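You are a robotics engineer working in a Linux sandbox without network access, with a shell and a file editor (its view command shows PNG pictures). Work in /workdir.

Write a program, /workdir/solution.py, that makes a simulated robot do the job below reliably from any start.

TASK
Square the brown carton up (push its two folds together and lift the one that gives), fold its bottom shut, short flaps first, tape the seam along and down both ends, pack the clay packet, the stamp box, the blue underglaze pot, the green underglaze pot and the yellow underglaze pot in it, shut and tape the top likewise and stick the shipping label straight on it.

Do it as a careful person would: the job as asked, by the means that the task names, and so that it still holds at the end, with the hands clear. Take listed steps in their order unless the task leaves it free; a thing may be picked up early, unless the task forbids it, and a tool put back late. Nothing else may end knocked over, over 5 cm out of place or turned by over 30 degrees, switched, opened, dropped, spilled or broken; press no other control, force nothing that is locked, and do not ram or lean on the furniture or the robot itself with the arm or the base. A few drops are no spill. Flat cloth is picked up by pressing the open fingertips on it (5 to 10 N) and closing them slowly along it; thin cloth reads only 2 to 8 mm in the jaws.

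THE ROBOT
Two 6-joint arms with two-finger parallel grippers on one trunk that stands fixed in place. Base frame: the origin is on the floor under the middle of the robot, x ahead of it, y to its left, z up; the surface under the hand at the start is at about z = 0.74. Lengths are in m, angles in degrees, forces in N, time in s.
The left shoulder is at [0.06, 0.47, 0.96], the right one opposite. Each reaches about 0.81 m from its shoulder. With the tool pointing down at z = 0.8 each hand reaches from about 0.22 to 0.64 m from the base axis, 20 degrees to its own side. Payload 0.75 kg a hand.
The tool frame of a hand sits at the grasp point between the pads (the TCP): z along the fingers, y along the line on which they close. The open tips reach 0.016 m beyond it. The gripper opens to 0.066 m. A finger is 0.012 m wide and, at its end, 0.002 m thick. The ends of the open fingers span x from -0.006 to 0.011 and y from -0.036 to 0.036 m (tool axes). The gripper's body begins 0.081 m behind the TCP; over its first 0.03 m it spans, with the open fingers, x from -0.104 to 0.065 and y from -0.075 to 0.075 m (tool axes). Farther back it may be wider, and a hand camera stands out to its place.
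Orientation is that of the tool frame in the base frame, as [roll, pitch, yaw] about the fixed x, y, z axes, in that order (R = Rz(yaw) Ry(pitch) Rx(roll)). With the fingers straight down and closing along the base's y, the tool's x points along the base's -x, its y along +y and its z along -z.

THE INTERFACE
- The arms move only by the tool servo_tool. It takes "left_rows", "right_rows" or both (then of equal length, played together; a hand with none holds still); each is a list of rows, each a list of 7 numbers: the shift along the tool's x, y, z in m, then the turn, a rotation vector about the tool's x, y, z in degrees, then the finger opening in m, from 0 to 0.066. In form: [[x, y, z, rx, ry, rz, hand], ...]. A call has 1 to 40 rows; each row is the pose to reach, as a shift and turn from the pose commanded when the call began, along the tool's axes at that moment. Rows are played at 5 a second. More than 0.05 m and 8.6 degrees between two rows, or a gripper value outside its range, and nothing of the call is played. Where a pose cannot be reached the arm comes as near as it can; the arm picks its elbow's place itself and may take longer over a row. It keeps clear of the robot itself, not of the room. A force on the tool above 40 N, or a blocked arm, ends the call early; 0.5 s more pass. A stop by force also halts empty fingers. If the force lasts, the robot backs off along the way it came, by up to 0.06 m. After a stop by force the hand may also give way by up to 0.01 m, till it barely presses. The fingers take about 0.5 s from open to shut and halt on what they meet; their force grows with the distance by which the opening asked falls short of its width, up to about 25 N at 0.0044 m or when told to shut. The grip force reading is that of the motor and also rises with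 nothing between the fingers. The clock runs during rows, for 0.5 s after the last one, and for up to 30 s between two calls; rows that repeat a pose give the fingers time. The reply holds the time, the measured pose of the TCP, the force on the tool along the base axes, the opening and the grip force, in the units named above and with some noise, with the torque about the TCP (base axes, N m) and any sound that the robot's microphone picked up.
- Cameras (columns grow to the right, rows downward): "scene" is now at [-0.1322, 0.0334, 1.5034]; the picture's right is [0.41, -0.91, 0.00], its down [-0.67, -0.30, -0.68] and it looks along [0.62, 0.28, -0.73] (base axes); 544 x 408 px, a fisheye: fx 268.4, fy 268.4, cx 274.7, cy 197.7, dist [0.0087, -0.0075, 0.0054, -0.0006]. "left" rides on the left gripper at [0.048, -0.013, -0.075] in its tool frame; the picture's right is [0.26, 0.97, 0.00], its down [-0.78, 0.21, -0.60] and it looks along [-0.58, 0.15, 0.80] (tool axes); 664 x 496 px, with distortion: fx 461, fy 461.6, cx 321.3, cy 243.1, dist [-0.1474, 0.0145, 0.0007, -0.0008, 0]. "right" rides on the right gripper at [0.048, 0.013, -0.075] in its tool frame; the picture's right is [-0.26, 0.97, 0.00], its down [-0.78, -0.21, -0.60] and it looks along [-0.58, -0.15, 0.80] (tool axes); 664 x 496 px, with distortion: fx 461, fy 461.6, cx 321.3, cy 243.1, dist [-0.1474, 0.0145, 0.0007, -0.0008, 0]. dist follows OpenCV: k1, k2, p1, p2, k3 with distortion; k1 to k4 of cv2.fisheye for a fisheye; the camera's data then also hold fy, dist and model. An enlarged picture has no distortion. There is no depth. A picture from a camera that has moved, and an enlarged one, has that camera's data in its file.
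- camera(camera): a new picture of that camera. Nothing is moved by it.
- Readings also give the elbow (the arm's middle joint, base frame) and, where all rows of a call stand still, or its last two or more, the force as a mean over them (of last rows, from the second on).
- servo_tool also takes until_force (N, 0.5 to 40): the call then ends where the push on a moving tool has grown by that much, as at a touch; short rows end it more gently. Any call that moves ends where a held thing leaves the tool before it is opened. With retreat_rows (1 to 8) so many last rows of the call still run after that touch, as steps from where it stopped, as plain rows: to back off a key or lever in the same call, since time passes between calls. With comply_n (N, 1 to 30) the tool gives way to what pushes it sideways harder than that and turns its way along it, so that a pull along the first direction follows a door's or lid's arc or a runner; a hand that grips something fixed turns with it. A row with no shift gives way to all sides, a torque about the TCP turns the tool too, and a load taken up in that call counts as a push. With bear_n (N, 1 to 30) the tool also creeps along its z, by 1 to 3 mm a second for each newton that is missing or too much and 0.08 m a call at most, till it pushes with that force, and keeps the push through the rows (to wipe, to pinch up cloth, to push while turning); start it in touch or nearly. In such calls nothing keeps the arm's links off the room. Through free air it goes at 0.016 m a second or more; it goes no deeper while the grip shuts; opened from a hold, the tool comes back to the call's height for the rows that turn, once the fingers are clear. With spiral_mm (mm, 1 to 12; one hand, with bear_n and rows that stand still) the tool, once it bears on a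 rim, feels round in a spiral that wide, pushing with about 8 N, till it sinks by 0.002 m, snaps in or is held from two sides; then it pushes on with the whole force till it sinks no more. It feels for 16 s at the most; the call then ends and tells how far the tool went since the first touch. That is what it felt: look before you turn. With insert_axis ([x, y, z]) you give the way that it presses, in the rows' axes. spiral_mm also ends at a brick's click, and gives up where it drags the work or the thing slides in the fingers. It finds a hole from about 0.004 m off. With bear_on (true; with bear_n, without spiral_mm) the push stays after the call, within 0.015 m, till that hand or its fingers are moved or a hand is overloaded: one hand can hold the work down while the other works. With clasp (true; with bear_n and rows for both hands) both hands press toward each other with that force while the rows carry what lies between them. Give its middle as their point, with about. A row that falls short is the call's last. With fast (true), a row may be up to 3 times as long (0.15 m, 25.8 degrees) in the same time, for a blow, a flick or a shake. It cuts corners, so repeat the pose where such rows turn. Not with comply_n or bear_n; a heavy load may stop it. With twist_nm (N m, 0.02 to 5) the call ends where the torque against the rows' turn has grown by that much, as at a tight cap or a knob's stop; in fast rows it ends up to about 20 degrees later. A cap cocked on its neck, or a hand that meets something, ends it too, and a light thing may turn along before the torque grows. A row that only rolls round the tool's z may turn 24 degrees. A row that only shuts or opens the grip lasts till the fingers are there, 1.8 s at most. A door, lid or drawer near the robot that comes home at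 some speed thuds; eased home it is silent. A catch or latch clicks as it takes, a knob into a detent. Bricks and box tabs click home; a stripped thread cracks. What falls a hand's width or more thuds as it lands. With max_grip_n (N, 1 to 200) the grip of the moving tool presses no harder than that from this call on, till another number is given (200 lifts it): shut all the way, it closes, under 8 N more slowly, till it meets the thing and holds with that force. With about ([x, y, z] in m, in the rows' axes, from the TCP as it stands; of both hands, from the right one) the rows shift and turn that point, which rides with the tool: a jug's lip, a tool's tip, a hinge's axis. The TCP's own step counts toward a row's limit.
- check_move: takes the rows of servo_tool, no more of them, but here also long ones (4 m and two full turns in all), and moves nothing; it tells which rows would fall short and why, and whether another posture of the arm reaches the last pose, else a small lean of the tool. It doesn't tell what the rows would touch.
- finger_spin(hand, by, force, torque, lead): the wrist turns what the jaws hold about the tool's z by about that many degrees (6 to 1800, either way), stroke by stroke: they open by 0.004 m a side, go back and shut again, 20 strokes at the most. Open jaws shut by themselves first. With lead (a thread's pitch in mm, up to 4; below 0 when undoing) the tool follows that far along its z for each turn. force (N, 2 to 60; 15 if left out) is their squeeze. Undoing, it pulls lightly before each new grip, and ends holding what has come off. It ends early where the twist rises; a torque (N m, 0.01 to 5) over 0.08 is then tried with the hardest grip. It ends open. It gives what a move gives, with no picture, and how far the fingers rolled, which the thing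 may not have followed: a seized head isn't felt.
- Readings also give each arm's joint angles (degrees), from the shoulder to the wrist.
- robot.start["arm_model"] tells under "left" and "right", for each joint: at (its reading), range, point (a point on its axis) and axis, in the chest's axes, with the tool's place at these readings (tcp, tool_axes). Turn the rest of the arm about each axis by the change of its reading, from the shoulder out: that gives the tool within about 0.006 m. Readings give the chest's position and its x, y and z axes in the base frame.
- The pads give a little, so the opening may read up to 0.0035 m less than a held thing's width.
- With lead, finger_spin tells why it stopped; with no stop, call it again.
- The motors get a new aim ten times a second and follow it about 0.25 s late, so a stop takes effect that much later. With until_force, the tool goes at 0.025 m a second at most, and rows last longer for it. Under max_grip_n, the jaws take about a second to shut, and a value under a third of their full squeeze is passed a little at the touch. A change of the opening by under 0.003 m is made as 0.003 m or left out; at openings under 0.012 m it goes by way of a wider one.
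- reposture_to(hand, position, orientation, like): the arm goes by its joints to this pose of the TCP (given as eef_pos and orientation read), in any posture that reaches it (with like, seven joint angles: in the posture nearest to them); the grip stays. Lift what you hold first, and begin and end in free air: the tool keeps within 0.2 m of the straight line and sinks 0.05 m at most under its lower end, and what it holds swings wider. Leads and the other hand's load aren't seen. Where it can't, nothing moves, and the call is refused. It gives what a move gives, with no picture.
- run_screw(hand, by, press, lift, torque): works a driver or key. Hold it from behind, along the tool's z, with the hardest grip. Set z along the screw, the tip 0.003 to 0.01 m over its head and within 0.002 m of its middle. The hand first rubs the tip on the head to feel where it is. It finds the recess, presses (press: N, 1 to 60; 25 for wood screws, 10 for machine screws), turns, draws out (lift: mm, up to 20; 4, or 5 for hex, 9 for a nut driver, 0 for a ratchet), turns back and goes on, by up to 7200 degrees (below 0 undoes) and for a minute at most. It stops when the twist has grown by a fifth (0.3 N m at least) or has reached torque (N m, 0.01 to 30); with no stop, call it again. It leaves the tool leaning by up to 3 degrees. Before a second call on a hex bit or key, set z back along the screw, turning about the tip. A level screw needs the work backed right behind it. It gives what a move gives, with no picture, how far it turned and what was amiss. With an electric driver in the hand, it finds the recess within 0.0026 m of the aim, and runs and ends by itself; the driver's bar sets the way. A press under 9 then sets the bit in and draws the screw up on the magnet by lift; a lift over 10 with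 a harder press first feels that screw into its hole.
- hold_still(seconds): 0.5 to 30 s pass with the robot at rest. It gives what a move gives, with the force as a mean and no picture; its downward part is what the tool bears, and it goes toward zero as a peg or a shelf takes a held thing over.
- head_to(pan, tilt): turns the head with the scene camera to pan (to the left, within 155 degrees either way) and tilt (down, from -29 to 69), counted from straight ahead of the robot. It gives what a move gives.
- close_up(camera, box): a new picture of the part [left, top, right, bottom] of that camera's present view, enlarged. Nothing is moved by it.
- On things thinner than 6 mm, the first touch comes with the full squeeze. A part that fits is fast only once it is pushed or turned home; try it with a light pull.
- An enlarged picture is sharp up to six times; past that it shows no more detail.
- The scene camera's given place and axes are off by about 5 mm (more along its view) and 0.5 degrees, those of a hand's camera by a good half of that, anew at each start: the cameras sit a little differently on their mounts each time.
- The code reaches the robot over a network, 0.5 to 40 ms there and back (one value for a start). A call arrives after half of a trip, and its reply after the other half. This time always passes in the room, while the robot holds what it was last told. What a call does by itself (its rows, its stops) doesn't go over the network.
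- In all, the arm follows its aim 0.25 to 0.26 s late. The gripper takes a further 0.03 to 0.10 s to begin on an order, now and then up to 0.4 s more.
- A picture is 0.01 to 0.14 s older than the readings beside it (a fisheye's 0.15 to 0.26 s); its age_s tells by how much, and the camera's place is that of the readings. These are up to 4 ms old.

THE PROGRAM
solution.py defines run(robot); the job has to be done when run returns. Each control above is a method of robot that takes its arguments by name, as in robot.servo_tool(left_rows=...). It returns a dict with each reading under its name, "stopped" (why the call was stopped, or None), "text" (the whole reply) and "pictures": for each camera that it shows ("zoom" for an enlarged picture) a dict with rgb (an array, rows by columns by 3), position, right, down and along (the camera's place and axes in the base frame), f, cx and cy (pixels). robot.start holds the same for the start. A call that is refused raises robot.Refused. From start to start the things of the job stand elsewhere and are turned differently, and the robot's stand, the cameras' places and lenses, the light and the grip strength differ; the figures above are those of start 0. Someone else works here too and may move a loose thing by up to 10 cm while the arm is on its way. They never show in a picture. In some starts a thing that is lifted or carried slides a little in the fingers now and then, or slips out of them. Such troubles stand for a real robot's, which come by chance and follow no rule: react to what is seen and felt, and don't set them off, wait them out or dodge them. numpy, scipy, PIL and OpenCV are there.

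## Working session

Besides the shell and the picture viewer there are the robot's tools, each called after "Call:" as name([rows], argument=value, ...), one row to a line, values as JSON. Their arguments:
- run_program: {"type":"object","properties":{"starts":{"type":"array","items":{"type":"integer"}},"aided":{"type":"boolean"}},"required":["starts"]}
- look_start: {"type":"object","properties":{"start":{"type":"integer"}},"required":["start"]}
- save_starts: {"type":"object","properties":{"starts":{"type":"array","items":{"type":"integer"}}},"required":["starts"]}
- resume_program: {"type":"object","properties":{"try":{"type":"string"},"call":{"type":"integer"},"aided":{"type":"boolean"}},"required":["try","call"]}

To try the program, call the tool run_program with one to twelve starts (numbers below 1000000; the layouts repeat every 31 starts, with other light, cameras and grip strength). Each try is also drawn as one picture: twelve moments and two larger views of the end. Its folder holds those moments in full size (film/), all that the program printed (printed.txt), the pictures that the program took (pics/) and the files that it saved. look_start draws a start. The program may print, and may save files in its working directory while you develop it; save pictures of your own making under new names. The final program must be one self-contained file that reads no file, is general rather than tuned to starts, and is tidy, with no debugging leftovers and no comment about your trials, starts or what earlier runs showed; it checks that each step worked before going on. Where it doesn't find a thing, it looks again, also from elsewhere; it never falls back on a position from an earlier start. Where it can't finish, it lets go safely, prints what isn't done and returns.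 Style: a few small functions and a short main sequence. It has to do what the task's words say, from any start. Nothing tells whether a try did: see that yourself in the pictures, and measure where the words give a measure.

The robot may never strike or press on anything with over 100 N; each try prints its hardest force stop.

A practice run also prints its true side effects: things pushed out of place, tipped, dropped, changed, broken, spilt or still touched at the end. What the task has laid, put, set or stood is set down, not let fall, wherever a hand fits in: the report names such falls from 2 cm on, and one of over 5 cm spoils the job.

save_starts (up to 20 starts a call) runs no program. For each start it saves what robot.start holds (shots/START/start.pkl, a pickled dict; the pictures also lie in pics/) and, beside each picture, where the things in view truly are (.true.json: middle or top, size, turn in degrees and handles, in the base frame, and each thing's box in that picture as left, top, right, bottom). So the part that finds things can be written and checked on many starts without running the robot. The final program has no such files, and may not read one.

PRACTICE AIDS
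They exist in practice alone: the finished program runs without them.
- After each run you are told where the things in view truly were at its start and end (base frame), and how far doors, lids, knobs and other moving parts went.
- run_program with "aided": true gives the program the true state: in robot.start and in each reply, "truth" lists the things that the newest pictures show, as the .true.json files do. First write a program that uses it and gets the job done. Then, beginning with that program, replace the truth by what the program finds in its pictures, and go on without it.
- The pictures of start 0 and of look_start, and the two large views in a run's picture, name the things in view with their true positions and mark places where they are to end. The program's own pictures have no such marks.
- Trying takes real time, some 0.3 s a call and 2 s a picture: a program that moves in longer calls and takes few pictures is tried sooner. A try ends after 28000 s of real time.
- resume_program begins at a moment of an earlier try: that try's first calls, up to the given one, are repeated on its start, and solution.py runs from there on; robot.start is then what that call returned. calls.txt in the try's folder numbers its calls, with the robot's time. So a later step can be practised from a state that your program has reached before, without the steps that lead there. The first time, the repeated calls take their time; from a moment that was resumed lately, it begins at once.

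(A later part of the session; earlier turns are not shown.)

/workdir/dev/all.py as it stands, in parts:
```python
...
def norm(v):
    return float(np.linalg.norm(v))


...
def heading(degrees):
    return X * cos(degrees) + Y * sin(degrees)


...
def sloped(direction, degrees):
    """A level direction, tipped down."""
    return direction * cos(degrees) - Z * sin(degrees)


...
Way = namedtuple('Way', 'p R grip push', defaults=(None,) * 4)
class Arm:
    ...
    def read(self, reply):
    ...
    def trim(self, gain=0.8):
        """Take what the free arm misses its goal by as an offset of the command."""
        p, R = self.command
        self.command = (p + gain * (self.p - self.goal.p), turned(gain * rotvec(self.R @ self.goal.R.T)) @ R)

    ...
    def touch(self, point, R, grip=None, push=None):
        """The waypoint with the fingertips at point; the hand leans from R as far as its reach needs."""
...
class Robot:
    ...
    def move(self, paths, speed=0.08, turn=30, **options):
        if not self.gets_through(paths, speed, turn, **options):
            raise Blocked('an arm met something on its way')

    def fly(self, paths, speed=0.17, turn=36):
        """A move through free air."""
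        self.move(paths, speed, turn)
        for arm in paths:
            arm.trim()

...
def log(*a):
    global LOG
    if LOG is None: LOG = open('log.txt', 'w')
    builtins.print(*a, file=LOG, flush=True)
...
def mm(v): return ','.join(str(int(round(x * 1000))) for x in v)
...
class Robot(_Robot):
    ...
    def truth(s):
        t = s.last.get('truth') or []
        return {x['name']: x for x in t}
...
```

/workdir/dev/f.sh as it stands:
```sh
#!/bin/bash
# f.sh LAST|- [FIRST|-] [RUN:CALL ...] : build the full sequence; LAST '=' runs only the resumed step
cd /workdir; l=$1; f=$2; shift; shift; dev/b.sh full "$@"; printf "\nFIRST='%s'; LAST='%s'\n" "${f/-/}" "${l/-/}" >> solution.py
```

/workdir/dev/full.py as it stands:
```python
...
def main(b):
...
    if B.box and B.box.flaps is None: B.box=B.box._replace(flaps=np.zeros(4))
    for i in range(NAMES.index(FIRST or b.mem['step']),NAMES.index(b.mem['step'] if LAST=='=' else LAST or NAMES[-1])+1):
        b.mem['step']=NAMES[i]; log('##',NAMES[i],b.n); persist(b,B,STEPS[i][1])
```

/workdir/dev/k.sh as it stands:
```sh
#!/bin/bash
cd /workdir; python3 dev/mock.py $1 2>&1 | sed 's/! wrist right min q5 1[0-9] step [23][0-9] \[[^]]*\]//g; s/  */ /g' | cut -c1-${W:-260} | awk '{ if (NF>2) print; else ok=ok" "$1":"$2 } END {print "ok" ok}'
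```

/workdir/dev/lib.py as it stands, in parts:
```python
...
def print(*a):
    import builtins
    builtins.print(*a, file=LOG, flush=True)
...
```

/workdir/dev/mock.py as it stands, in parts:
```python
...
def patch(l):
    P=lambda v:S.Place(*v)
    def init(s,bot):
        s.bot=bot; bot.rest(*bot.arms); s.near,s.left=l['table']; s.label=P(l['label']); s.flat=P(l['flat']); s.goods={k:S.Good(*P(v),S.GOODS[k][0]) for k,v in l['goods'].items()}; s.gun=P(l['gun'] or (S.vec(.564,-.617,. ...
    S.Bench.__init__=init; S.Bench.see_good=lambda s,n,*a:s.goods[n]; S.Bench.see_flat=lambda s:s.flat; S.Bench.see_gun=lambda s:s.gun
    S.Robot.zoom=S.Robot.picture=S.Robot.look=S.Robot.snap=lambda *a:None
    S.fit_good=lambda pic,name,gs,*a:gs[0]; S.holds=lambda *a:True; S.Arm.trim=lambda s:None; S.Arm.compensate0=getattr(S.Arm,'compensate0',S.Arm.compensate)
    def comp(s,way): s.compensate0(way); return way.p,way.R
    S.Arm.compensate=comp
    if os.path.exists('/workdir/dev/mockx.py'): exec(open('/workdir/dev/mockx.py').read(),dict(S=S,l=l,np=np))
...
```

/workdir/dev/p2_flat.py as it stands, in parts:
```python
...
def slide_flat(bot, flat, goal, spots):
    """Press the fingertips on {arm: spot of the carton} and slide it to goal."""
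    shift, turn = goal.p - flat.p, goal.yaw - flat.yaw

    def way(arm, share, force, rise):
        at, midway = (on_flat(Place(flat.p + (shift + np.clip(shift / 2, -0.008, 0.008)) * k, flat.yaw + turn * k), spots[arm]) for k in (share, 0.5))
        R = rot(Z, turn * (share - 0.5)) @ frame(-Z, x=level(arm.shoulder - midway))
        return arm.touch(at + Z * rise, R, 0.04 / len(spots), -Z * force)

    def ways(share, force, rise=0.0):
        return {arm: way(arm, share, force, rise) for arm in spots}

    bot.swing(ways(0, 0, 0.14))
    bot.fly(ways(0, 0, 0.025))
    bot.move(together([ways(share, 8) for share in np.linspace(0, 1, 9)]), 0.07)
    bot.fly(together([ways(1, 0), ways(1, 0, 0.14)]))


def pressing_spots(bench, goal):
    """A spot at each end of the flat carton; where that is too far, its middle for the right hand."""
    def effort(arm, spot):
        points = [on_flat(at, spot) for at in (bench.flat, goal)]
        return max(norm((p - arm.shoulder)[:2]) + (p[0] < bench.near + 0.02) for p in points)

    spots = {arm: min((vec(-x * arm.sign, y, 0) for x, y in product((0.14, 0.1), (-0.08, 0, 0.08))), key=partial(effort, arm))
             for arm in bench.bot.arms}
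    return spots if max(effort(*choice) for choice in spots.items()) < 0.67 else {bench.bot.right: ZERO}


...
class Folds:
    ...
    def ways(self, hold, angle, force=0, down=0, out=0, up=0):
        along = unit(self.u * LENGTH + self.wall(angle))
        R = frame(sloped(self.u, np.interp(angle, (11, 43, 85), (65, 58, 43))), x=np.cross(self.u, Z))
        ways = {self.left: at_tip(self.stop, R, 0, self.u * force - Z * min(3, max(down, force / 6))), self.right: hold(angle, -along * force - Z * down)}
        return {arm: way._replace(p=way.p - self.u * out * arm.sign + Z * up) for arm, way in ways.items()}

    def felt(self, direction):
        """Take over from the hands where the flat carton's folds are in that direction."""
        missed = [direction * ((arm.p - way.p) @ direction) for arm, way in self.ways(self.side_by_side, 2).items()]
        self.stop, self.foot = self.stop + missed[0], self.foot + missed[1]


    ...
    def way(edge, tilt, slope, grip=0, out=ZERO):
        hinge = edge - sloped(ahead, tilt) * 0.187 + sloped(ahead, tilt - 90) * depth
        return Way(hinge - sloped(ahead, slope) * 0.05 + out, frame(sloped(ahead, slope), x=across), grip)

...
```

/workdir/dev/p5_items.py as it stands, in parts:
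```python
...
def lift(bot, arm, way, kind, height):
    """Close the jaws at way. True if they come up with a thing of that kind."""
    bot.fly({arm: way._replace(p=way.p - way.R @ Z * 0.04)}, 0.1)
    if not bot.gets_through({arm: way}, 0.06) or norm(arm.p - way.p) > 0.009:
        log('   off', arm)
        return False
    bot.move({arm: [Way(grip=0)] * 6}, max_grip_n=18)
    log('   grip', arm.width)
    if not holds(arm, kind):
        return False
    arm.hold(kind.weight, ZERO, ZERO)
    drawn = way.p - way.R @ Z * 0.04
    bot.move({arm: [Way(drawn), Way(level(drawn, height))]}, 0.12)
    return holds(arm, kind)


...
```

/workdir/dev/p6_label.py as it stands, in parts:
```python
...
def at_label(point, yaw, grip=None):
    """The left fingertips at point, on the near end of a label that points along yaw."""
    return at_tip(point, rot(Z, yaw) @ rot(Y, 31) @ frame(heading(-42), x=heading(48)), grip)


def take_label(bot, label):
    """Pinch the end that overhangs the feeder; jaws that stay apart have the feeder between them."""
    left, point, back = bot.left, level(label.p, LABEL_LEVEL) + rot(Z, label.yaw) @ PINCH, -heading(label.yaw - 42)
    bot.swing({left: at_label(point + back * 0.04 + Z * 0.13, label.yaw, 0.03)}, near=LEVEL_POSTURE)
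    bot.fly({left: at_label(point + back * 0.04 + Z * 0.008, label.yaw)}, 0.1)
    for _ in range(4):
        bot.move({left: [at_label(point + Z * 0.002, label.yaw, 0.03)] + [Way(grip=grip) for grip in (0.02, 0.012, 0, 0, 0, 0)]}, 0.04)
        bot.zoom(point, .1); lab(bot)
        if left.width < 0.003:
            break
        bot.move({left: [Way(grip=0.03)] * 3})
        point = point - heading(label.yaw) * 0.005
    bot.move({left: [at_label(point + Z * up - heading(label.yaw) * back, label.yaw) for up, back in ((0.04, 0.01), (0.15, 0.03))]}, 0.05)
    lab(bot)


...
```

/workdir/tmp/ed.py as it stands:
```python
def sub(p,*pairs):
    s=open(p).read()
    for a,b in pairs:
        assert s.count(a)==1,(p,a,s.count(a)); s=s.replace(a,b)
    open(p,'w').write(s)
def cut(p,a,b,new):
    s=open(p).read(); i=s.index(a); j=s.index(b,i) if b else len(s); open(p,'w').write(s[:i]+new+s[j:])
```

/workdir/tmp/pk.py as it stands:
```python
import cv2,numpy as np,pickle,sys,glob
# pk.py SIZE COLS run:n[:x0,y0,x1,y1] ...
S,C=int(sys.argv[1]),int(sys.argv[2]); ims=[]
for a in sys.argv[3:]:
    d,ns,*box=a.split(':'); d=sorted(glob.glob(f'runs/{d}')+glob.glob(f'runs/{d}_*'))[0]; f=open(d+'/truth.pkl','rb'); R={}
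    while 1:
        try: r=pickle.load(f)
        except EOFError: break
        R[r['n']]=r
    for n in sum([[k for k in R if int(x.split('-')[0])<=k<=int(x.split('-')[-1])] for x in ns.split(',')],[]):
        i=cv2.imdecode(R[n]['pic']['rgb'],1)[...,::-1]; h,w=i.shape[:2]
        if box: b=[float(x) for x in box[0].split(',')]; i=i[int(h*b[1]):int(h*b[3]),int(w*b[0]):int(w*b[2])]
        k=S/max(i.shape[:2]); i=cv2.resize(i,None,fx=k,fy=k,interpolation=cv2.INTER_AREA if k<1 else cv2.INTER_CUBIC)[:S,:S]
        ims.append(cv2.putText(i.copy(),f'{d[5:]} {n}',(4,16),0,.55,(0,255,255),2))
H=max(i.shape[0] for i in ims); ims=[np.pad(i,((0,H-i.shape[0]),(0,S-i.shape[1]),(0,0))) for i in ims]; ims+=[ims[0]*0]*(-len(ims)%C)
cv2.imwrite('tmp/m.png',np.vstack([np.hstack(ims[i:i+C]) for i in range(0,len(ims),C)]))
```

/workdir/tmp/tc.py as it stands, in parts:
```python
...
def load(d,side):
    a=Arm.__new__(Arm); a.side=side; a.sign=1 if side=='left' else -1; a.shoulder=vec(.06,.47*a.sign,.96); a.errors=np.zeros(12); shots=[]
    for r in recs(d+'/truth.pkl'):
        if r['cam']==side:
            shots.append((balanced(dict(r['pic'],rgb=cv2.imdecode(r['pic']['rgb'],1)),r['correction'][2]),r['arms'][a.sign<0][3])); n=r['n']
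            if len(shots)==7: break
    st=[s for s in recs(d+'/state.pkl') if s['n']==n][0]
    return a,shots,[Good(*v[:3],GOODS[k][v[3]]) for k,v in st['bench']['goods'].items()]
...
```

View /workdir/tmp/m.png

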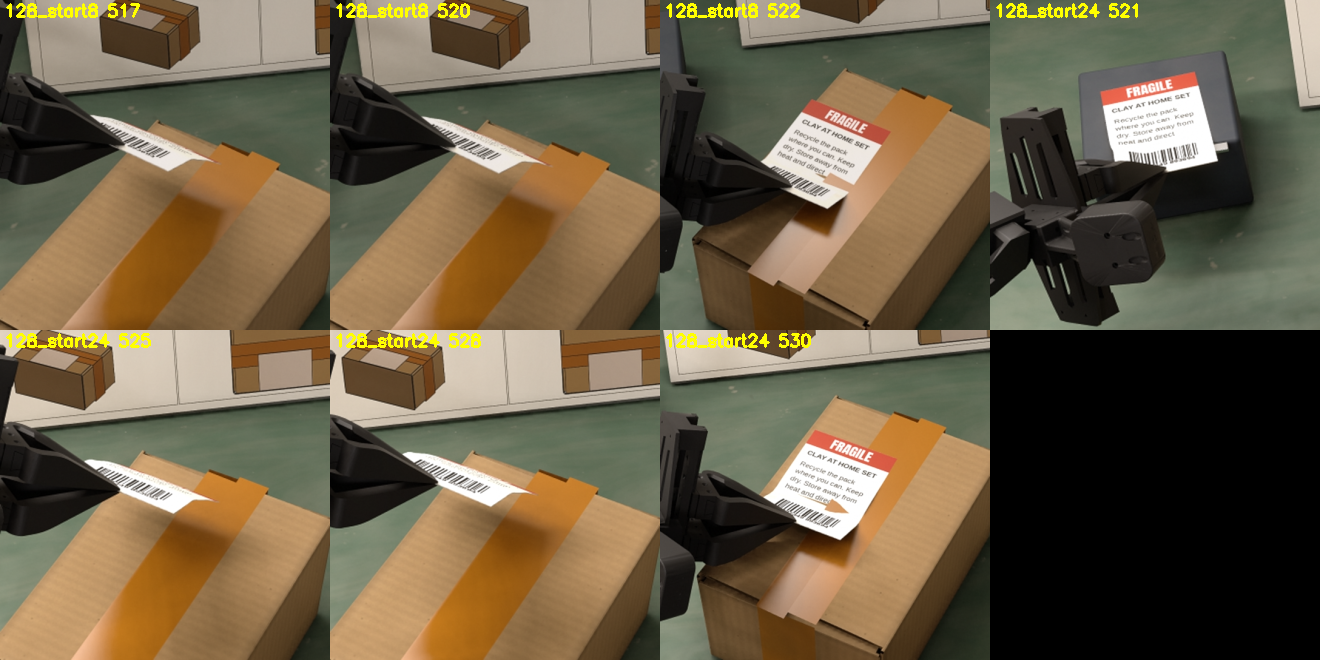

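```bash
cd /workdir && python3 tmp/pk.py 660 2 129_start8:541,543-560; python3 - <<'EOF'
import pickle
f=open('/workdir/runs/129_start8/truth.pkl','rb')
try:
  while 1: r=pickle.load(f); print(r['n'],r['cam'])
except EOFError: pass
EOF
```

```text
540 scene
541 zoom
543 scene
544 zoom
547 right
550 zoom
```

View /workdir/tmp/m.png

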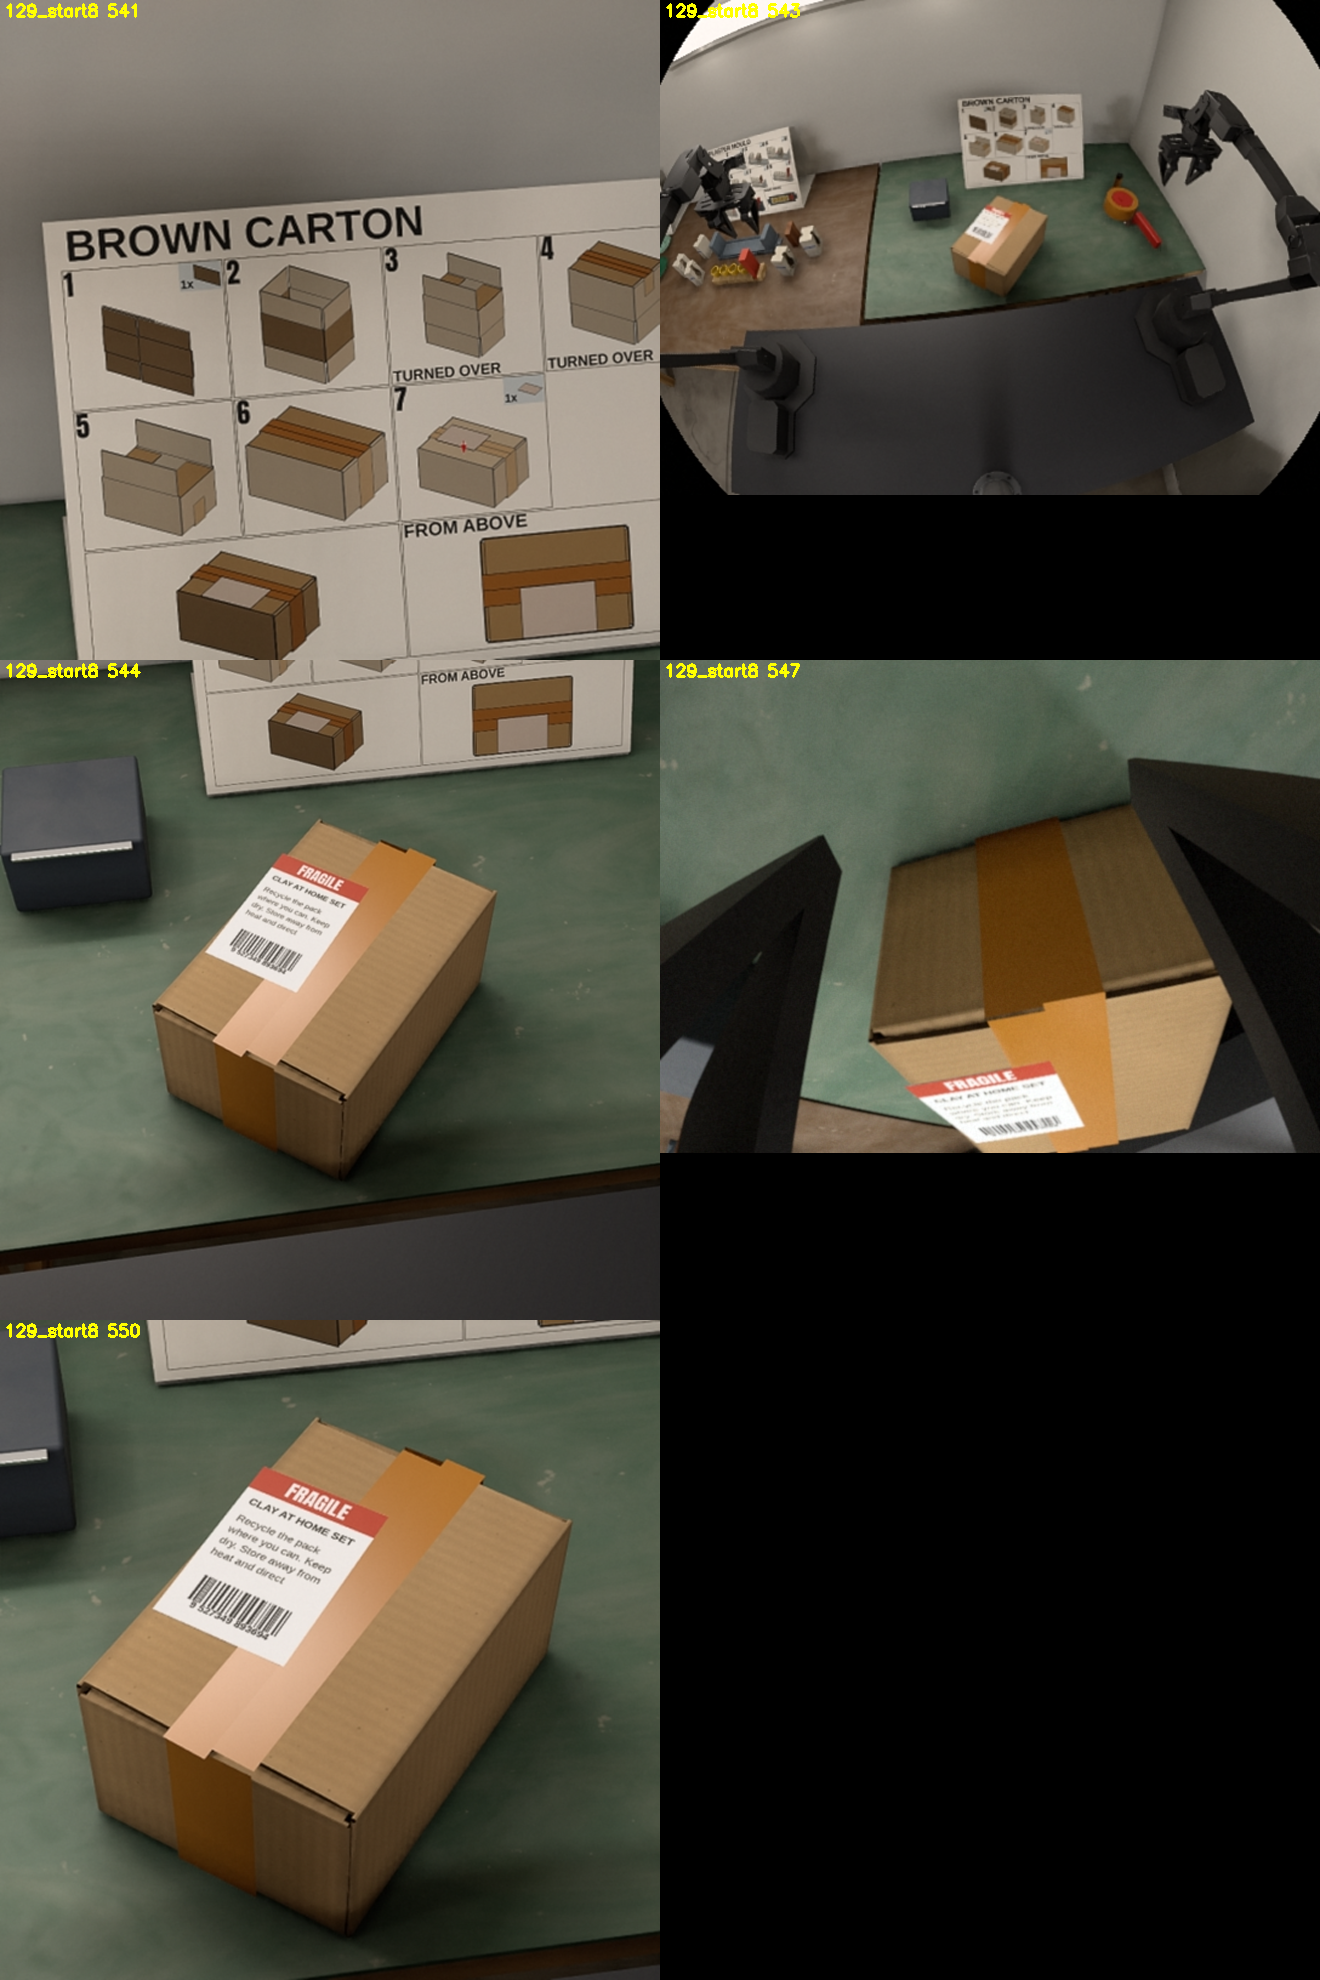

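```bash
cd /workdir && cat > tmp/e.py <<'EOF'
exec(open('tmp/ed.py').read())
sub('dev/p2_flat.py',
("    shift, turn = goal.p - flat.p, goal.yaw - flat.yaw\n","    shift, turn, felt = goal.p - flat.p, goal.yaw - flat.yaw, dict.fromkeys(spots, 0.0)\n"),
("arm.touch(at + Z * rise, R, 0.04","arm.touch(at + Z * (rise + felt[arm]), R, 0.04"),
("    bot.fly(ways(0, 0, 0.025))\n","    bot.fly(ways(0, 0, 0.025))\n    bot.move(ways(0, 4), 0.05)\n    felt.update({arm: np.clip(arm.p[2] - arm.goal.p[2], -0.002, 0.003) for arm in spots})\n    log('   felt', mm(felt.values()))\n"),
("max(norm((p - arm.shoulder)[:2]) + (p[0] < bench.near + 0.02) for p in points)","max(abs(norm((p - arm.shoulder)[:2]) - 0.38) + (p[0] < bench.near + 0.02) for p in points)"),
("for choice in spots.items()) < 0.67","for choice in spots.items()) < 0.29"))
sub('dev/p5_items.py',
("norm(arm.p - way.p) > 0.009:\n        log('   off', arm)\n        return False\n    bot.move({arm: [Way(grip=0)] * 6}, max_grip_n=18)",
 "norm(arm.p - way.p) > 0.012:\n        log('   off', arm)\n        return False\n    arm.trim(0.5)\n    bot.move({arm: [Way(grip=0)] * 6}, max_grip_n=18)"))
sub('dev/p6_label.py',
("""        bot.move({left: [at_label(point + Z * 0.002, label.yaw, 0.03)] + [Way(grip=grip) for grip in (0.02, 0.012, 0, 0, 0, 0)]}, 0.04)
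""","""        bot.move({left: [at_label(point + sloped(heading(label.yaw), -75) * up, label.yaw, grip) for up, grip in
                         ((0.002, 0.03), (0.006, 0.02), (0.01, 0.012), (0.013, 0.012), *[(0.013, 0)] * 4)]}, 0.04)
"""),
("Pinch the end that overhangs the feeder; jaws that stay apart have the feeder between them.","Lift and pinch the end that overhangs the feeder; jaws that stay apart have the feeder between them."))
EOF
python3 tmp/e.py && grep -h "## label" runs/128_start{8,19,24}/log.txt && dev/f.sh - - && dev/k.sh 0,7,17,23
```

```text
## label 507
## label 507
## label 515
Traceback (most recent call last):
 File "/workdir/dev/mock.py", line 49, in <module>
 patch(Ls[n]); S.LOG=None; api=Api(n); g['run'](api); S.LOG and S.LOG.close()
 File "/workdir/solution.py", line 2230, in run
 File "/workdir/solution.py", line 2286, in main
 b.mem['step']=NAMES[i]; log('##',NAMES[i],b.n); persist(b,B,STEPS[i][1])
 File "/workdir/solution.py", line 2125, in persist
 return step(bot, bench)
 File "/workdir/solution.py", line 1960, in clear_the_table
 shift(bot, bench, name)
 File "/workdir/solution.py", line 1940, in shift
 grasp = pick(bot, bench, name, bot.arms, CARRY_HEIGHT)
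 File "/workdir/solution.py", line 1884, in pick
 elif seen and lift(bot, arm, Way(level(seen.p, way.p[2]), rot(Z, seen.yaw - good.yaw) @ way.R), good.kind, height):
 File "/workdir/solution.py", line 1860, in lift
TypeError: patch.<locals>.<lambda>() takes 1 positional argument but 2 were given
ok ~~~~~~~~^^^^^: try::main(b) ~~~~^^^: ~~~~~~~^^^^^^^^^^^^^^^^^: ~~~~~^^^^^^^^^^^^^^^^^^: ~~~~^^^^^^^^^^^^^^^^^^^^^^^^^^^^^^^^^^^^^^^^^^^^^^^^^^^^^^^^^^^^^^^^^^^^^^^^^^^^^^^^^^^^^^^^^^^^^^^^: arm.trim(0.5): ~~~~~~~~^^^^^:
```

```bash
cd /workdir && grep -n "trim" dev/mock.py && sed -i 's/S.Arm.trim=lambda s:None/S.Arm.trim=lambda s,*a:None/' dev/mock.py && dev/f.sh - - && dev/k.sh 0,7,17,23; cat dev/f.sh; cat dev/k.sh; wc -l dev/p?_*.py dev/dbg.py dev/full.py
```

```text
44:    S.fit_good=lambda pic,name,gs,*a:gs[0]; S.holds=lambda *a:True; S.Arm.trim=lambda s:None; S.Arm.compensate0=getattr(S.Arm,'compensate0',S.Arm.compensate)
ok 0:920s 7:893s 17:920s 23:916s
#!/bin/bash
# f.sh LAST|- [FIRST|-] [RUN:CALL ...] : build the full sequence; LAST '=' runs only the resumed step
cd /workdir; l=$1; f=$2; shift; shift; dev/b.sh full "$@"; printf "\nFIRST='%s'; LAST='%s'\n" "${f/-/}" "${l/-/}" >> solution.py
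#!/bin/bash
cd /workdir; python3 dev/mock.py $1 2>&1 | sed 's/! wrist right min q5 1[0-9] step [23][0-9] \[[^]]*\]//g; s/  */ /g' | cut -c1-${W:-260} | awk '{ if (NF>2) print; else ok=ok" "$1":"$2 } END {print "ok" ok}'
   393 dev/p0_base.py
   558 dev/p1_sight.py
    60 dev/p1_true.py
   182 dev/p2_flat.py
   118 dev/p2_moves.py
   200 dev/p3_flaps.py
   270 dev/p4_tape.py
   220 dev/p5_items.py
    99 dev/p6_label.py
    42 dev/p7_main.py
   138 dev/dbg.py
     6 dev/full.py
  2286 total
```

```bash
cd /workdir && cat dev/p0_base.py; cat dev/p7_main.py; cat dev/full.py; cat dev/b.sh
```

```text
from collections import namedtuple
from contextlib import suppress
from functools import partial
from itertools import chain, product

import cv2
import numpy as np
from scipy.optimize import least_squares
from scipy.spatial.transform import Rotation

TABLE = 0.74
X, Y, Z = np.eye(3)
ZERO = np.zeros(3)


class Failure(Exception):
    """A step did not work."""


class Blocked(Failure):
    """An arm has met something."""


class Astray(Failure):
    """The tape gun has left its way."""


class Dropped(Failure):
    """What a hand carried has slipped out of it."""


# ---------------------------------------------------------------- geometry

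def vec(*values):
    return np.array(values, float)


def norm(v):
    return float(np.linalg.norm(v))


def unit(v):
    return np.asarray(v, float) / norm(v)


def cos(degrees):
    return np.cos(np.radians(degrees))


def sin(degrees):
    return np.sin(np.radians(degrees))


def wrap(degrees, period=360):
    return (degrees + period / 2) % period - period / 2


def heading(degrees):
    return X * cos(degrees) + Y * sin(degrees)


def azimuth(v):
    return float(np.degrees(np.arctan2(v[1], v[0])))


def level(p, z=0.0):
    return vec(p[0], p[1], z)


def turned(rotvec):
    return Rotation.from_rotvec(rotvec, degrees=True).as_matrix()


def rot(axis, degrees):
    return turned(unit(axis) * degrees)


def rotvec(R):
    return Rotation.from_matrix(R).as_rotvec(degrees=True)


def frame(z, y=None, x=None):
    """Tool axes with the fingers along z, and y or x as near as can be to the one given."""
    z = unit(z)
    y = unit(np.cross(z, x) if y is None else y - np.dot(y, z) * z)
    return np.column_stack([np.cross(y, z), y, z])


def sloped(direction, degrees):
    """A level direction, tipped down."""
    return direction * cos(degrees) - Z * sin(degrees)


DOWN = frame(-Z, Y)


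# ---------------------------------------------------------------- arms

UPPER_ARM, FOREARM, HAND, BEND = 0.3058, 0.3, 0.1997, 11.27
TIP, OPEN, REACH = 0.016, 0.066, 0.58
JOINT_RANGE = np.array([[-172, 172], [-100, 68], [5, 175], [-172, 172], [-102, 124], [-172, 172]])
STIFFNESS = vec(75, 230, 160, 100, 170, 12)
FRICTION = vec(0.25, 0.5, 0.38, 0.14, 0.12, 0.38)
SAG = vec(0, 0.4, 0.1, 0, 0, 0)

# A waypoint: place, axes, opening, and the force that the hand is to exert. None keeps what was.
Way = namedtuple('Way', 'p R grip push', defaults=(None,) * 4)


class Arm:
    """The readings, the aim and the kinematics of one arm."""

    def __init__(self, side, reply):
        self.side, self.sign = side, 1 if side == 'left' else -1
        self.shoulder = vec(0.06, 0.47 * self.sign, 0.96)
        self.errors = np.zeros(12)  # of the joints' readings, of the camera's place and of its axes
        self.hold(0, ZERO, ZERO)
        self.read(reply)
        self.aim_here(min(self.width, OPEN))

    def read(self, reply):
        key = self.side + '_'
        if key + 'eef_pos' in reply:
            self.as_read = (np.array(reply[key + 'eef_pos']), Rotation.from_euler('xyz', reply[key + 'orientation'], degrees=True).as_matrix())
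            self.force = np.array(reply[key + 'contact_force'])
            self.width = reply[key + 'width']
            self.q = np.array(reply[key + 'joint angles'])[[0, 1, 3, 4, 5, 6]]
            self.p, self.R = self.amended(*self.as_read, self.q, self.errors)

    def amended(self, p, R, q, errors):
        """The true place and axes of something on the hand that is read at p, R."""
        (p0, R0), (p1, R1) = self.chain(q)[:2], self.chain(q + errors[:6])[:2]
        return p1 + R1 @ R0.T @ (p - p0), R1 @ R0.T @ R

    def camera(self, picture, q, errors):
        """The hand's picture with its camera where it truly is."""
        tool = self.chain(q)[1]
        p, turn = self.amended(picture['position'] + tool @ errors[6:9], turned(tool @ errors[9:]), q, errors)
        return repositioned(picture, p, turn)

    def hold(self, weight, middle, lever):
        """The weight in the hand, its middle and the point that pushes (tool axes)."""
        self.weight, self.middle, self.lever = weight, middle, lever

    def aim_here(self, grip):
        self.goal = Way(self.p, self.R, grip, ZERO)
        self.command = self.as_read
        self.goal_q, self.slack = self.q + self.errors[:6], np.zeros(6)

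    def chain(self, q):
        """The tool's place and axes, the joints' axes and a point on each."""
        base = rot(Z, -self.sign * q[0])
        elbow = self.shoulder + base @ rot(Y, q[1] + BEND) @ Z * UPPER_ARM
        fore = base @ rot(Y, q[1] + q[2])
        wrist = elbow + fore @ Z * FOREARM
        roll = fore @ rot(Z, -self.sign * q[3])
        R = roll @ rot(Y, q[4]) @ rot(Z, -self.sign * q[5])
        axes = [-self.sign * Z, base @ Y, base @ Y, -self.sign * fore @ Z, roll @ Y, -self.sign * R @ Z]
        return wrist + R @ Z * HAND, R, np.array(axes), np.array([self.shoulder] * 2 + [elbow] + [wrist] * 3)

    def solve(self, p, R, near=None):
        """Joint angles for a pose (those nearest to near, else with the wrist bent down), or None."""
        w = p - R @ Z * HAND - self.shoulder
        d = norm(w)
        if not 0.1 < d < UPPER_ARM + FOREARM - 0.003:
            return None
        lean = np.degrees(np.arctan2(norm(w[:2]), w[2]))
        upper = lean - np.degrees(np.arccos((UPPER_ARM ** 2 + d * d - FOREARM ** 2) / (2 * UPPER_ARM * d))) - BEND
        fore = lean + np.degrees(np.arccos((FOREARM ** 2 + d * d - UPPER_ARM ** 2) / (2 * FOREARM * d)))
        M = (rot(Z, azimuth(w)) @ rot(Y, fore)).T @ R
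        found = []
        for s in (1, -1):
            q = vec(-self.sign * azimuth(w), upper, fore - upper, -self.sign * azimuth(s * M[:, 2]),
                    s * np.degrees(np.arccos(np.clip(M[2, 2], -1, 1))), -self.sign * azimuth(s * M[2] * (-1, 1, 1)))
            if np.all((q - self.errors[:6] > JOINT_RANGE[:, 0]) & (q - self.errors[:6] < JOINT_RANGE[:, 1])):
                found.append(q)
        return min(found, key=lambda q: q[4] < 0 if near is None else norm(q - near), default=None)

    def compensate(self, way):
        """The pose to command so that the soft joints come to rest at way and exert its push."""
        q = self.solve(way.p, way.R, self.goal_q)
        if q is None:
            return self.amended(way.p, way.R, self.goal_q, -self.errors)
        self.slack = np.clip(self.slack + (q - self.goal_q) * 4, -FRICTION, FRICTION)
        self.goal_q = q
        _, _, axes, points = self.chain(q)
        torque = sum(np.sum(axes * np.cross(way.p + way.R @ at - points, force), axis=1)
                     for at, force in ((self.lever, way.push), (self.middle, Z * self.weight)))
        return self.chain(q - self.errors[:6] + self.slack - SAG + np.degrees(torque / STIFFNESS))[:2]

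    def trim(self, gain=0.8):
        """Take what the free arm misses its goal by as an offset of the command."""
        p, R = self.command
        self.command = (p + gain * (self.p - self.goal.p), turned(gain * rotvec(self.R @ self.goal.R.T)) @ R)

    def tip(self):
        return self.p + self.R @ Z * TIP

    def reaches(self, way):
        """Whether the arm gets there at ease, with its wrist bent down."""
        if not 0.2 < norm(way.p - way.R @ Z * HAND - self.shoulder) < 0.594:
            return False
        q = self.solve(way.p, way.R)
        return q is not None and q[1] < 66.5 and 15 < q[4] < 118 and abs(q[5]) < 150

    def touch(self, point, R, grip=None, push=None):
        """The waypoint with the fingertips at point; the hand leans from R as far as its reach needs."""
        axis = np.cross(R @ Z, point - self.shoulder)
        for lean in range(45):
            leant = rot(axis, lean) @ R
            wrist = point - leant @ Z * (HAND + TIP) - self.shoulder
            if norm(wrist) < REACH + min(0, 0.15 * (wrist[2] + 0.03)):
                break
        return Way(point - leant @ Z * TIP, leant, grip, push)


def between(a, b, t):
    return Way(a.p + (b.p - a.p) * t, turned(rotvec(b.R @ a.R.T) * t) @ a.R, b.grip, a.push + (b.push - a.push) * t)


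def at_tip(point, R, grip=None, push=None, across=0.0):
    """The waypoint that puts the fingertips (or the point across from their middle) at point."""
    return Way(point - R @ vec(0, across, TIP), R, grip, push)


class Robot:
    """Both arms and the cameras."""

    def __init__(self, api):
        self.api = api
        self.left, self.right = Arm('left', api.start), Arm('right', api.start)
        self.arms = (self.left, self.right)
        self.scene, self.correction, self.heard = None, None, []

    def call(self, name, **arguments):
        reply = getattr(self.api, name)(**arguments)
        for arm in self.arms:
            arm.read(reply)
        self.heard += [sound for line in reply['text'].splitlines() if line.startswith('heard:') for sound in line[6:].replace(',', ' ').split()]
        return reply

    def gets_through(self, paths, speed=0.08, turn=30, **options):
        """Play {arm: waypoints} together, waypoint by waypoint. False if the arms were stopped."""
        paths = {arm: [path] if isinstance(path, Way) else list(path) for arm, path in paths.items()}
        steps, last = [], {arm: arm.goal for arm in paths}
        for i in range(max(map(len, paths.values()))):
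            ends = {arm: Way(*(old if new is None else new for new, old in zip(path[min(i, len(path) - 1)], last[arm])))
                    for arm, path in paths.items()}
            seconds = max(max(norm(ends[a].p - last[a].p) / speed, norm(rotvec(ends[a].R @ last[a].R.T)) / turn,
                              norm(ends[a].push - last[a].push) / 15) for a in paths)
            count = max(1, int(np.ceil(seconds * 5 - 1e-6)))
            steps += [{a: between(last[a], ends[a], (k + 1) / count) for a in paths} for k in range(count)]
            last = ends
        while steps:
            part, steps = steps[:32], steps[32:]
            stopped = self.play(part, options)
            if stopped and 'held thing' not in stopped:
                return False
            if stopped and any(arm.weight and arm.side in stopped for arm in paths):
                raise Dropped('a thing slipped out of the hand')
            if stopped:
                misses = [sum(norm(step[arm].p - arm.p) + norm(step[arm].R - arm.R) / 10 for arm in paths) for step in part]
                steps = part[np.argmin(misses) + 1:] + steps
        return True

    def play(self, steps, options):
        tracks = {arm: [(*arm.compensate(step[arm]), step[arm].grip) for step in steps] for arm in steps[0]}
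        gap = max(max(norm(t[0][0] - a.command[0]) / 0.045, norm(rotvec(t[0][1] @ a.command[1].T)) / 8)
                  for a, t in tracks.items())
        rows = {}
        for arm, track in tracks.items():
            p0, R0 = arm.command
            first = [(*between(Way(p0, R0, 0, ZERO), Way(*track[0][:2], 0, ZERO), k / np.ceil(gap))[:2], track[0][2])
                     for k in range(1, int(np.ceil(gap)))]
            rows[arm.side + '_rows'] = [[*map(float, R0.T @ (p - p0)), *map(float, rotvec(R0.T @ R)), float(grip)]
                                        for p, R, grip in first + track]
        reply = self.call('servo_tool', **rows, **options)
        for arm, track in tracks.items():
            arm.goal, arm.command = steps[-1][arm], track[-1][:2]
            if reply['stopped']:
                arm.aim_here(arm.goal.grip)
            elif abs(arm.q[3] - arm.goal_q[3]) > 120:
                arm.goal_q = arm.q + arm.errors[:6]
        return reply['stopped']

    def move(self, paths, speed=0.08, turn=30, **options):
        if not self.gets_through(paths, speed, turn, **options):
            raise Blocked('an arm met something on its way')

    def fly(self, paths, speed=0.17, turn=36):
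        """A move through free air."""
        self.move(paths, speed, turn)
        for arm in paths:
            arm.trim()

    def swing(self, goals, speed=0.17, near=None):
        """Go to {arm: waypoint} by the joints."""
        goals = {arm: arm.touch(way.p + way.R @ Z * TIP, *way[1:]) if arm.solve(way.p, way.R) is None else way for arm, way in goals.items()}
        ends = {arm: arm.solve(way.p, way.R, near) for arm, way in goals.items()}
        if any(q is None for q in ends.values()):
            raise Failure('a pose is out of reach')
        poses = {arm: [arm.chain(arm.goal_q + (q - arm.goal_q) * t)[:2] for t in np.linspace(0, 1, 201)]
                 for arm, q in ends.items()}
        pace = np.max([[max(norm(b[0] - a[0]) / speed, norm(rotvec(b[1] @ a[1].T)) / 36) for a, b in zip(ps, ps[1:])]
                       for ps in poses.values()], axis=0).cumsum()
        marks = np.searchsorted(pace, np.linspace(0, pace[-1], int(pace[-1] * 5.5) + 2)[1:] - 1e-9) + 1
        self.fly({arm: [Way(*ps[k], goals[arm].grip, goals[arm].push) for k in marks] for arm, ps in poses.items()},
                 speed * 1.1, 39)

    def look(self, pan=-8, tilt=52):
        """Turn the head, and check its camera on the base plate."""
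        self.call('head_to', pan=pan, tilt=tilt)
        picture = self.call('camera', camera='scene')['pictures']['scene']
        self.correction = calibration(picture)
        self.scene = corrected(picture, *self.correction)

    def picture(self, arm):
        picture = self.call('camera', camera=arm.side)['pictures'][arm.side]
        return arm.camera(balanced(picture, self.correction[2]), arm.q, arm.errors)

    def zoom(self, point, radius):
        """An enlarged picture from the head's camera of what lies within radius of point."""
        u, v = project(self.scene, point)[0]
        half = radius / norm(point - self.scene['position']) * self.scene['f']
        height, width = self.scene['rgb'].shape[:2]
        box = [max(0, u - half), max(0, v - half), min(width - 1, u + half), min(height - 1, v + half)]
        return corrected(self.call('close_up', camera='scene', box=[int(b) for b in box])['pictures']['zoom'], *self.correction)

    def rest(self, *arms):
        """Take these arms up and out of the way."""
        goals = {arm: Way(vec(0.3, 0.47 * arm.sign, 1.08), DOWN, OPEN, ZERO) for arm in arms}
        if all(norm(arm.goal.p - way.p) < 0.001 for arm, way in goals.items()):
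            return
        low = [arm for arm in arms if arm.goal.p[2] < 1.0]
        if low:
            self.fly({arm: arm.touch(level(arm.tip(), min(1.02, arm.p[2] + 0.12)), arm.goal.R, None, ZERO) for arm in low})
        self.swing(goals)

    def back_off(self, *arms):
        """Set down what these hands hold, open them, draw them back the way they point and take them away."""
        for arm in arms:
            if arm.weight:
                arm.hold(0, ZERO, ZERO)
                self.gets_through({arm: Way(level(arm.p, TABLE + 0.03), arm.R, None, ZERO)}, 0.04, until_force=14)
        self.gets_through({arm: [Way(arm.p, arm.R, min(OPEN, arm.width + 0.025), ZERO)] * 4 + [arm.touch(arm.tip() - arm.R @ Z * 0.06 + Z * 0.02, arm.R)]
                           for arm in arms}, 0.06, max_grip_n=200)
        self.rest(*arms)

    def find(self, name, finder, point, radius, free=()):
        """What finder makes of a picture round point; failing that, with the free arms away and the head turned."""
        for attempt in range(3):
            if attempt:
                if free:
                    self.rest(*free)
                self.look(-8 + 12 * (-1) ** attempt, 52 + 2 * attempt)
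            found = finder(self.zoom(point, radius + 0.05 * attempt))
            if found:
                return found
        raise Failure(f'the {name} is not to be seen')


# ---------------------------------------------------------------- cameras

def lens(picture):
    matrix = np.array([[picture['f'], 0, picture['cx']], [0, picture.get('fy', picture['f']), picture['cy']], [0, 0, 1]])
    axes = np.array([picture['right'], picture['down'], picture['along']], float)
    return matrix, np.array(picture.get('dist', np.zeros(5)), float), axes


def repositioned(picture, position, turn):
    return dict(picture, position=position, **{axis: turn @ picture[axis] for axis in ('right', 'down', 'along')})


def project(picture, points):
    matrix, dist, axes = lens(picture)
    q = (np.reshape(points, (-1, 3)) - picture['position']) @ axes.T
    flat = q[:, :2] / np.maximum(q[:, 2:], 1e-3)
    if picture.get('model') == 'fisheye':
        return cv2.fisheye.distortPoints(flat[:, None], matrix, dist)[:, 0]
    r2 = np.minimum(np.sum(flat ** 2, axis=1, keepdims=True), 2)
    return flat * (1 + dist[0] * r2 + dist[1] * r2 ** 2) * matrix.diagonal()[:2] + matrix[:2, 2]


def rays(picture, pixels):
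    matrix, dist, axes = lens(picture)
    undistort = cv2.fisheye.undistortPoints if picture.get('model') == 'fisheye' else cv2.undistortPoints
    flat = undistort(np.array(pixels, float).reshape(-1, 1, 2), matrix, dist)[:, 0]
    return flat @ axes[:2] + axes[2]


def on_level(picture, pixels, z):
    d = rays(picture, pixels)
    return picture['position'] + d * ((z - picture['position'][2]) / d[:, 2:])


# ---------------------------------------------------------------- the job

STEPS = (('check the arms by their cameras', true_up),
         ('make room on the table', clear_the_table),
         ('square the carton up', open_carton),
         ('stand it bottom up', stand_up),
         ('spread the long bottom flaps', spread_bottom),
         ('fold the short bottom flaps', shut_short_flaps),
         ('shut and tape the bottom', seal),
         ('turn the carton over', turn_over),
         ('bend the top flaps out', flare),
         ('pack the goods', pack_all),
         ('raise the top flaps', bring_back),
         ('fold the short top flaps', shut_short_flaps),
         ('shut and tape the top', seal),
         ('stick the label on', stick_label))


def persist(bot, bench, step):
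    """Do a step. Where an arm meets something, back off, look at the carton and begin the step anew."""
    for _ in range(3):
        with suppress(Blocked):
            return step(bot, bench)
        log('BLOCKED', bot.n)
        bot.back_off(*bot.arms)
        bench.see_carton()
    raise Failure('the arms keep meeting something')


def run(robot):
    bot, to_do = Robot(robot), list(STEPS)
    try:
        bench = Bench(bot)
        for _, step in STEPS:
            persist(bot, bench, step)
            del to_do[0]
    except (Failure, robot.Refused) as trouble:
        print(f'Stopped: {trouble}. Not done: {"; ".join(name for name, _ in to_do)}.')
        with suppress(Failure, robot.Refused):
            bot.back_off(*bot.arms)
NAMES='cal clear open stand spread short long flip flare pack back short2 long2 label'.split()
def main(b):
    b.quiet=True; B=b.bench=b.bench or Bench(b); b.mem['step']=b.mem.get('step','cal').replace('bring','spread')
    if B.box and B.box.flaps is None: B.box=B.box._replace(flaps=np.zeros(4))
    for i in range(NAMES.index(FIRST or b.mem['step']),NAMES.index(b.mem['step'] if LAST=='=' else LAST or NAMES[-1])+1):
        b.mem['step']=NAMES[i]; log('##',NAMES[i],b.n); persist(b,B,STEPS[i][1])
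#!/bin/bash
# b.sh NAME [RUN:CALL ...]   (the state that matches the resumed readings is picked)
cd /workdir; n=$1; shift; cat dev/p?_*.py dev/dbg.py > dev/all.py; cat dev/all.py dev/$n.py > solution.py
if [ -n "$1" ]; then python3 - "$@" <<'PY'
import sys,glob,pickle
out=[]
for a in sys.argv[1:]:
    r,c=a.split(':'); d=sorted(glob.glob(f'/workdir/runs/{r}*'))[0]
    f=open(d+'/state.pkl','rb'); st=[]
    while True:
        try: st.append(pickle.load(f))
        except EOFError: break
    out.append([x for x in st if x['n']==int(c)][-1]); print(d,c,out[-1]['mem'].get('step'))
open('/workdir/solution.py','a').write(f'\nRESUME = {pickle.dumps(out)!r}\n')
PY
fi
python3 -m py_compile solution.py
```

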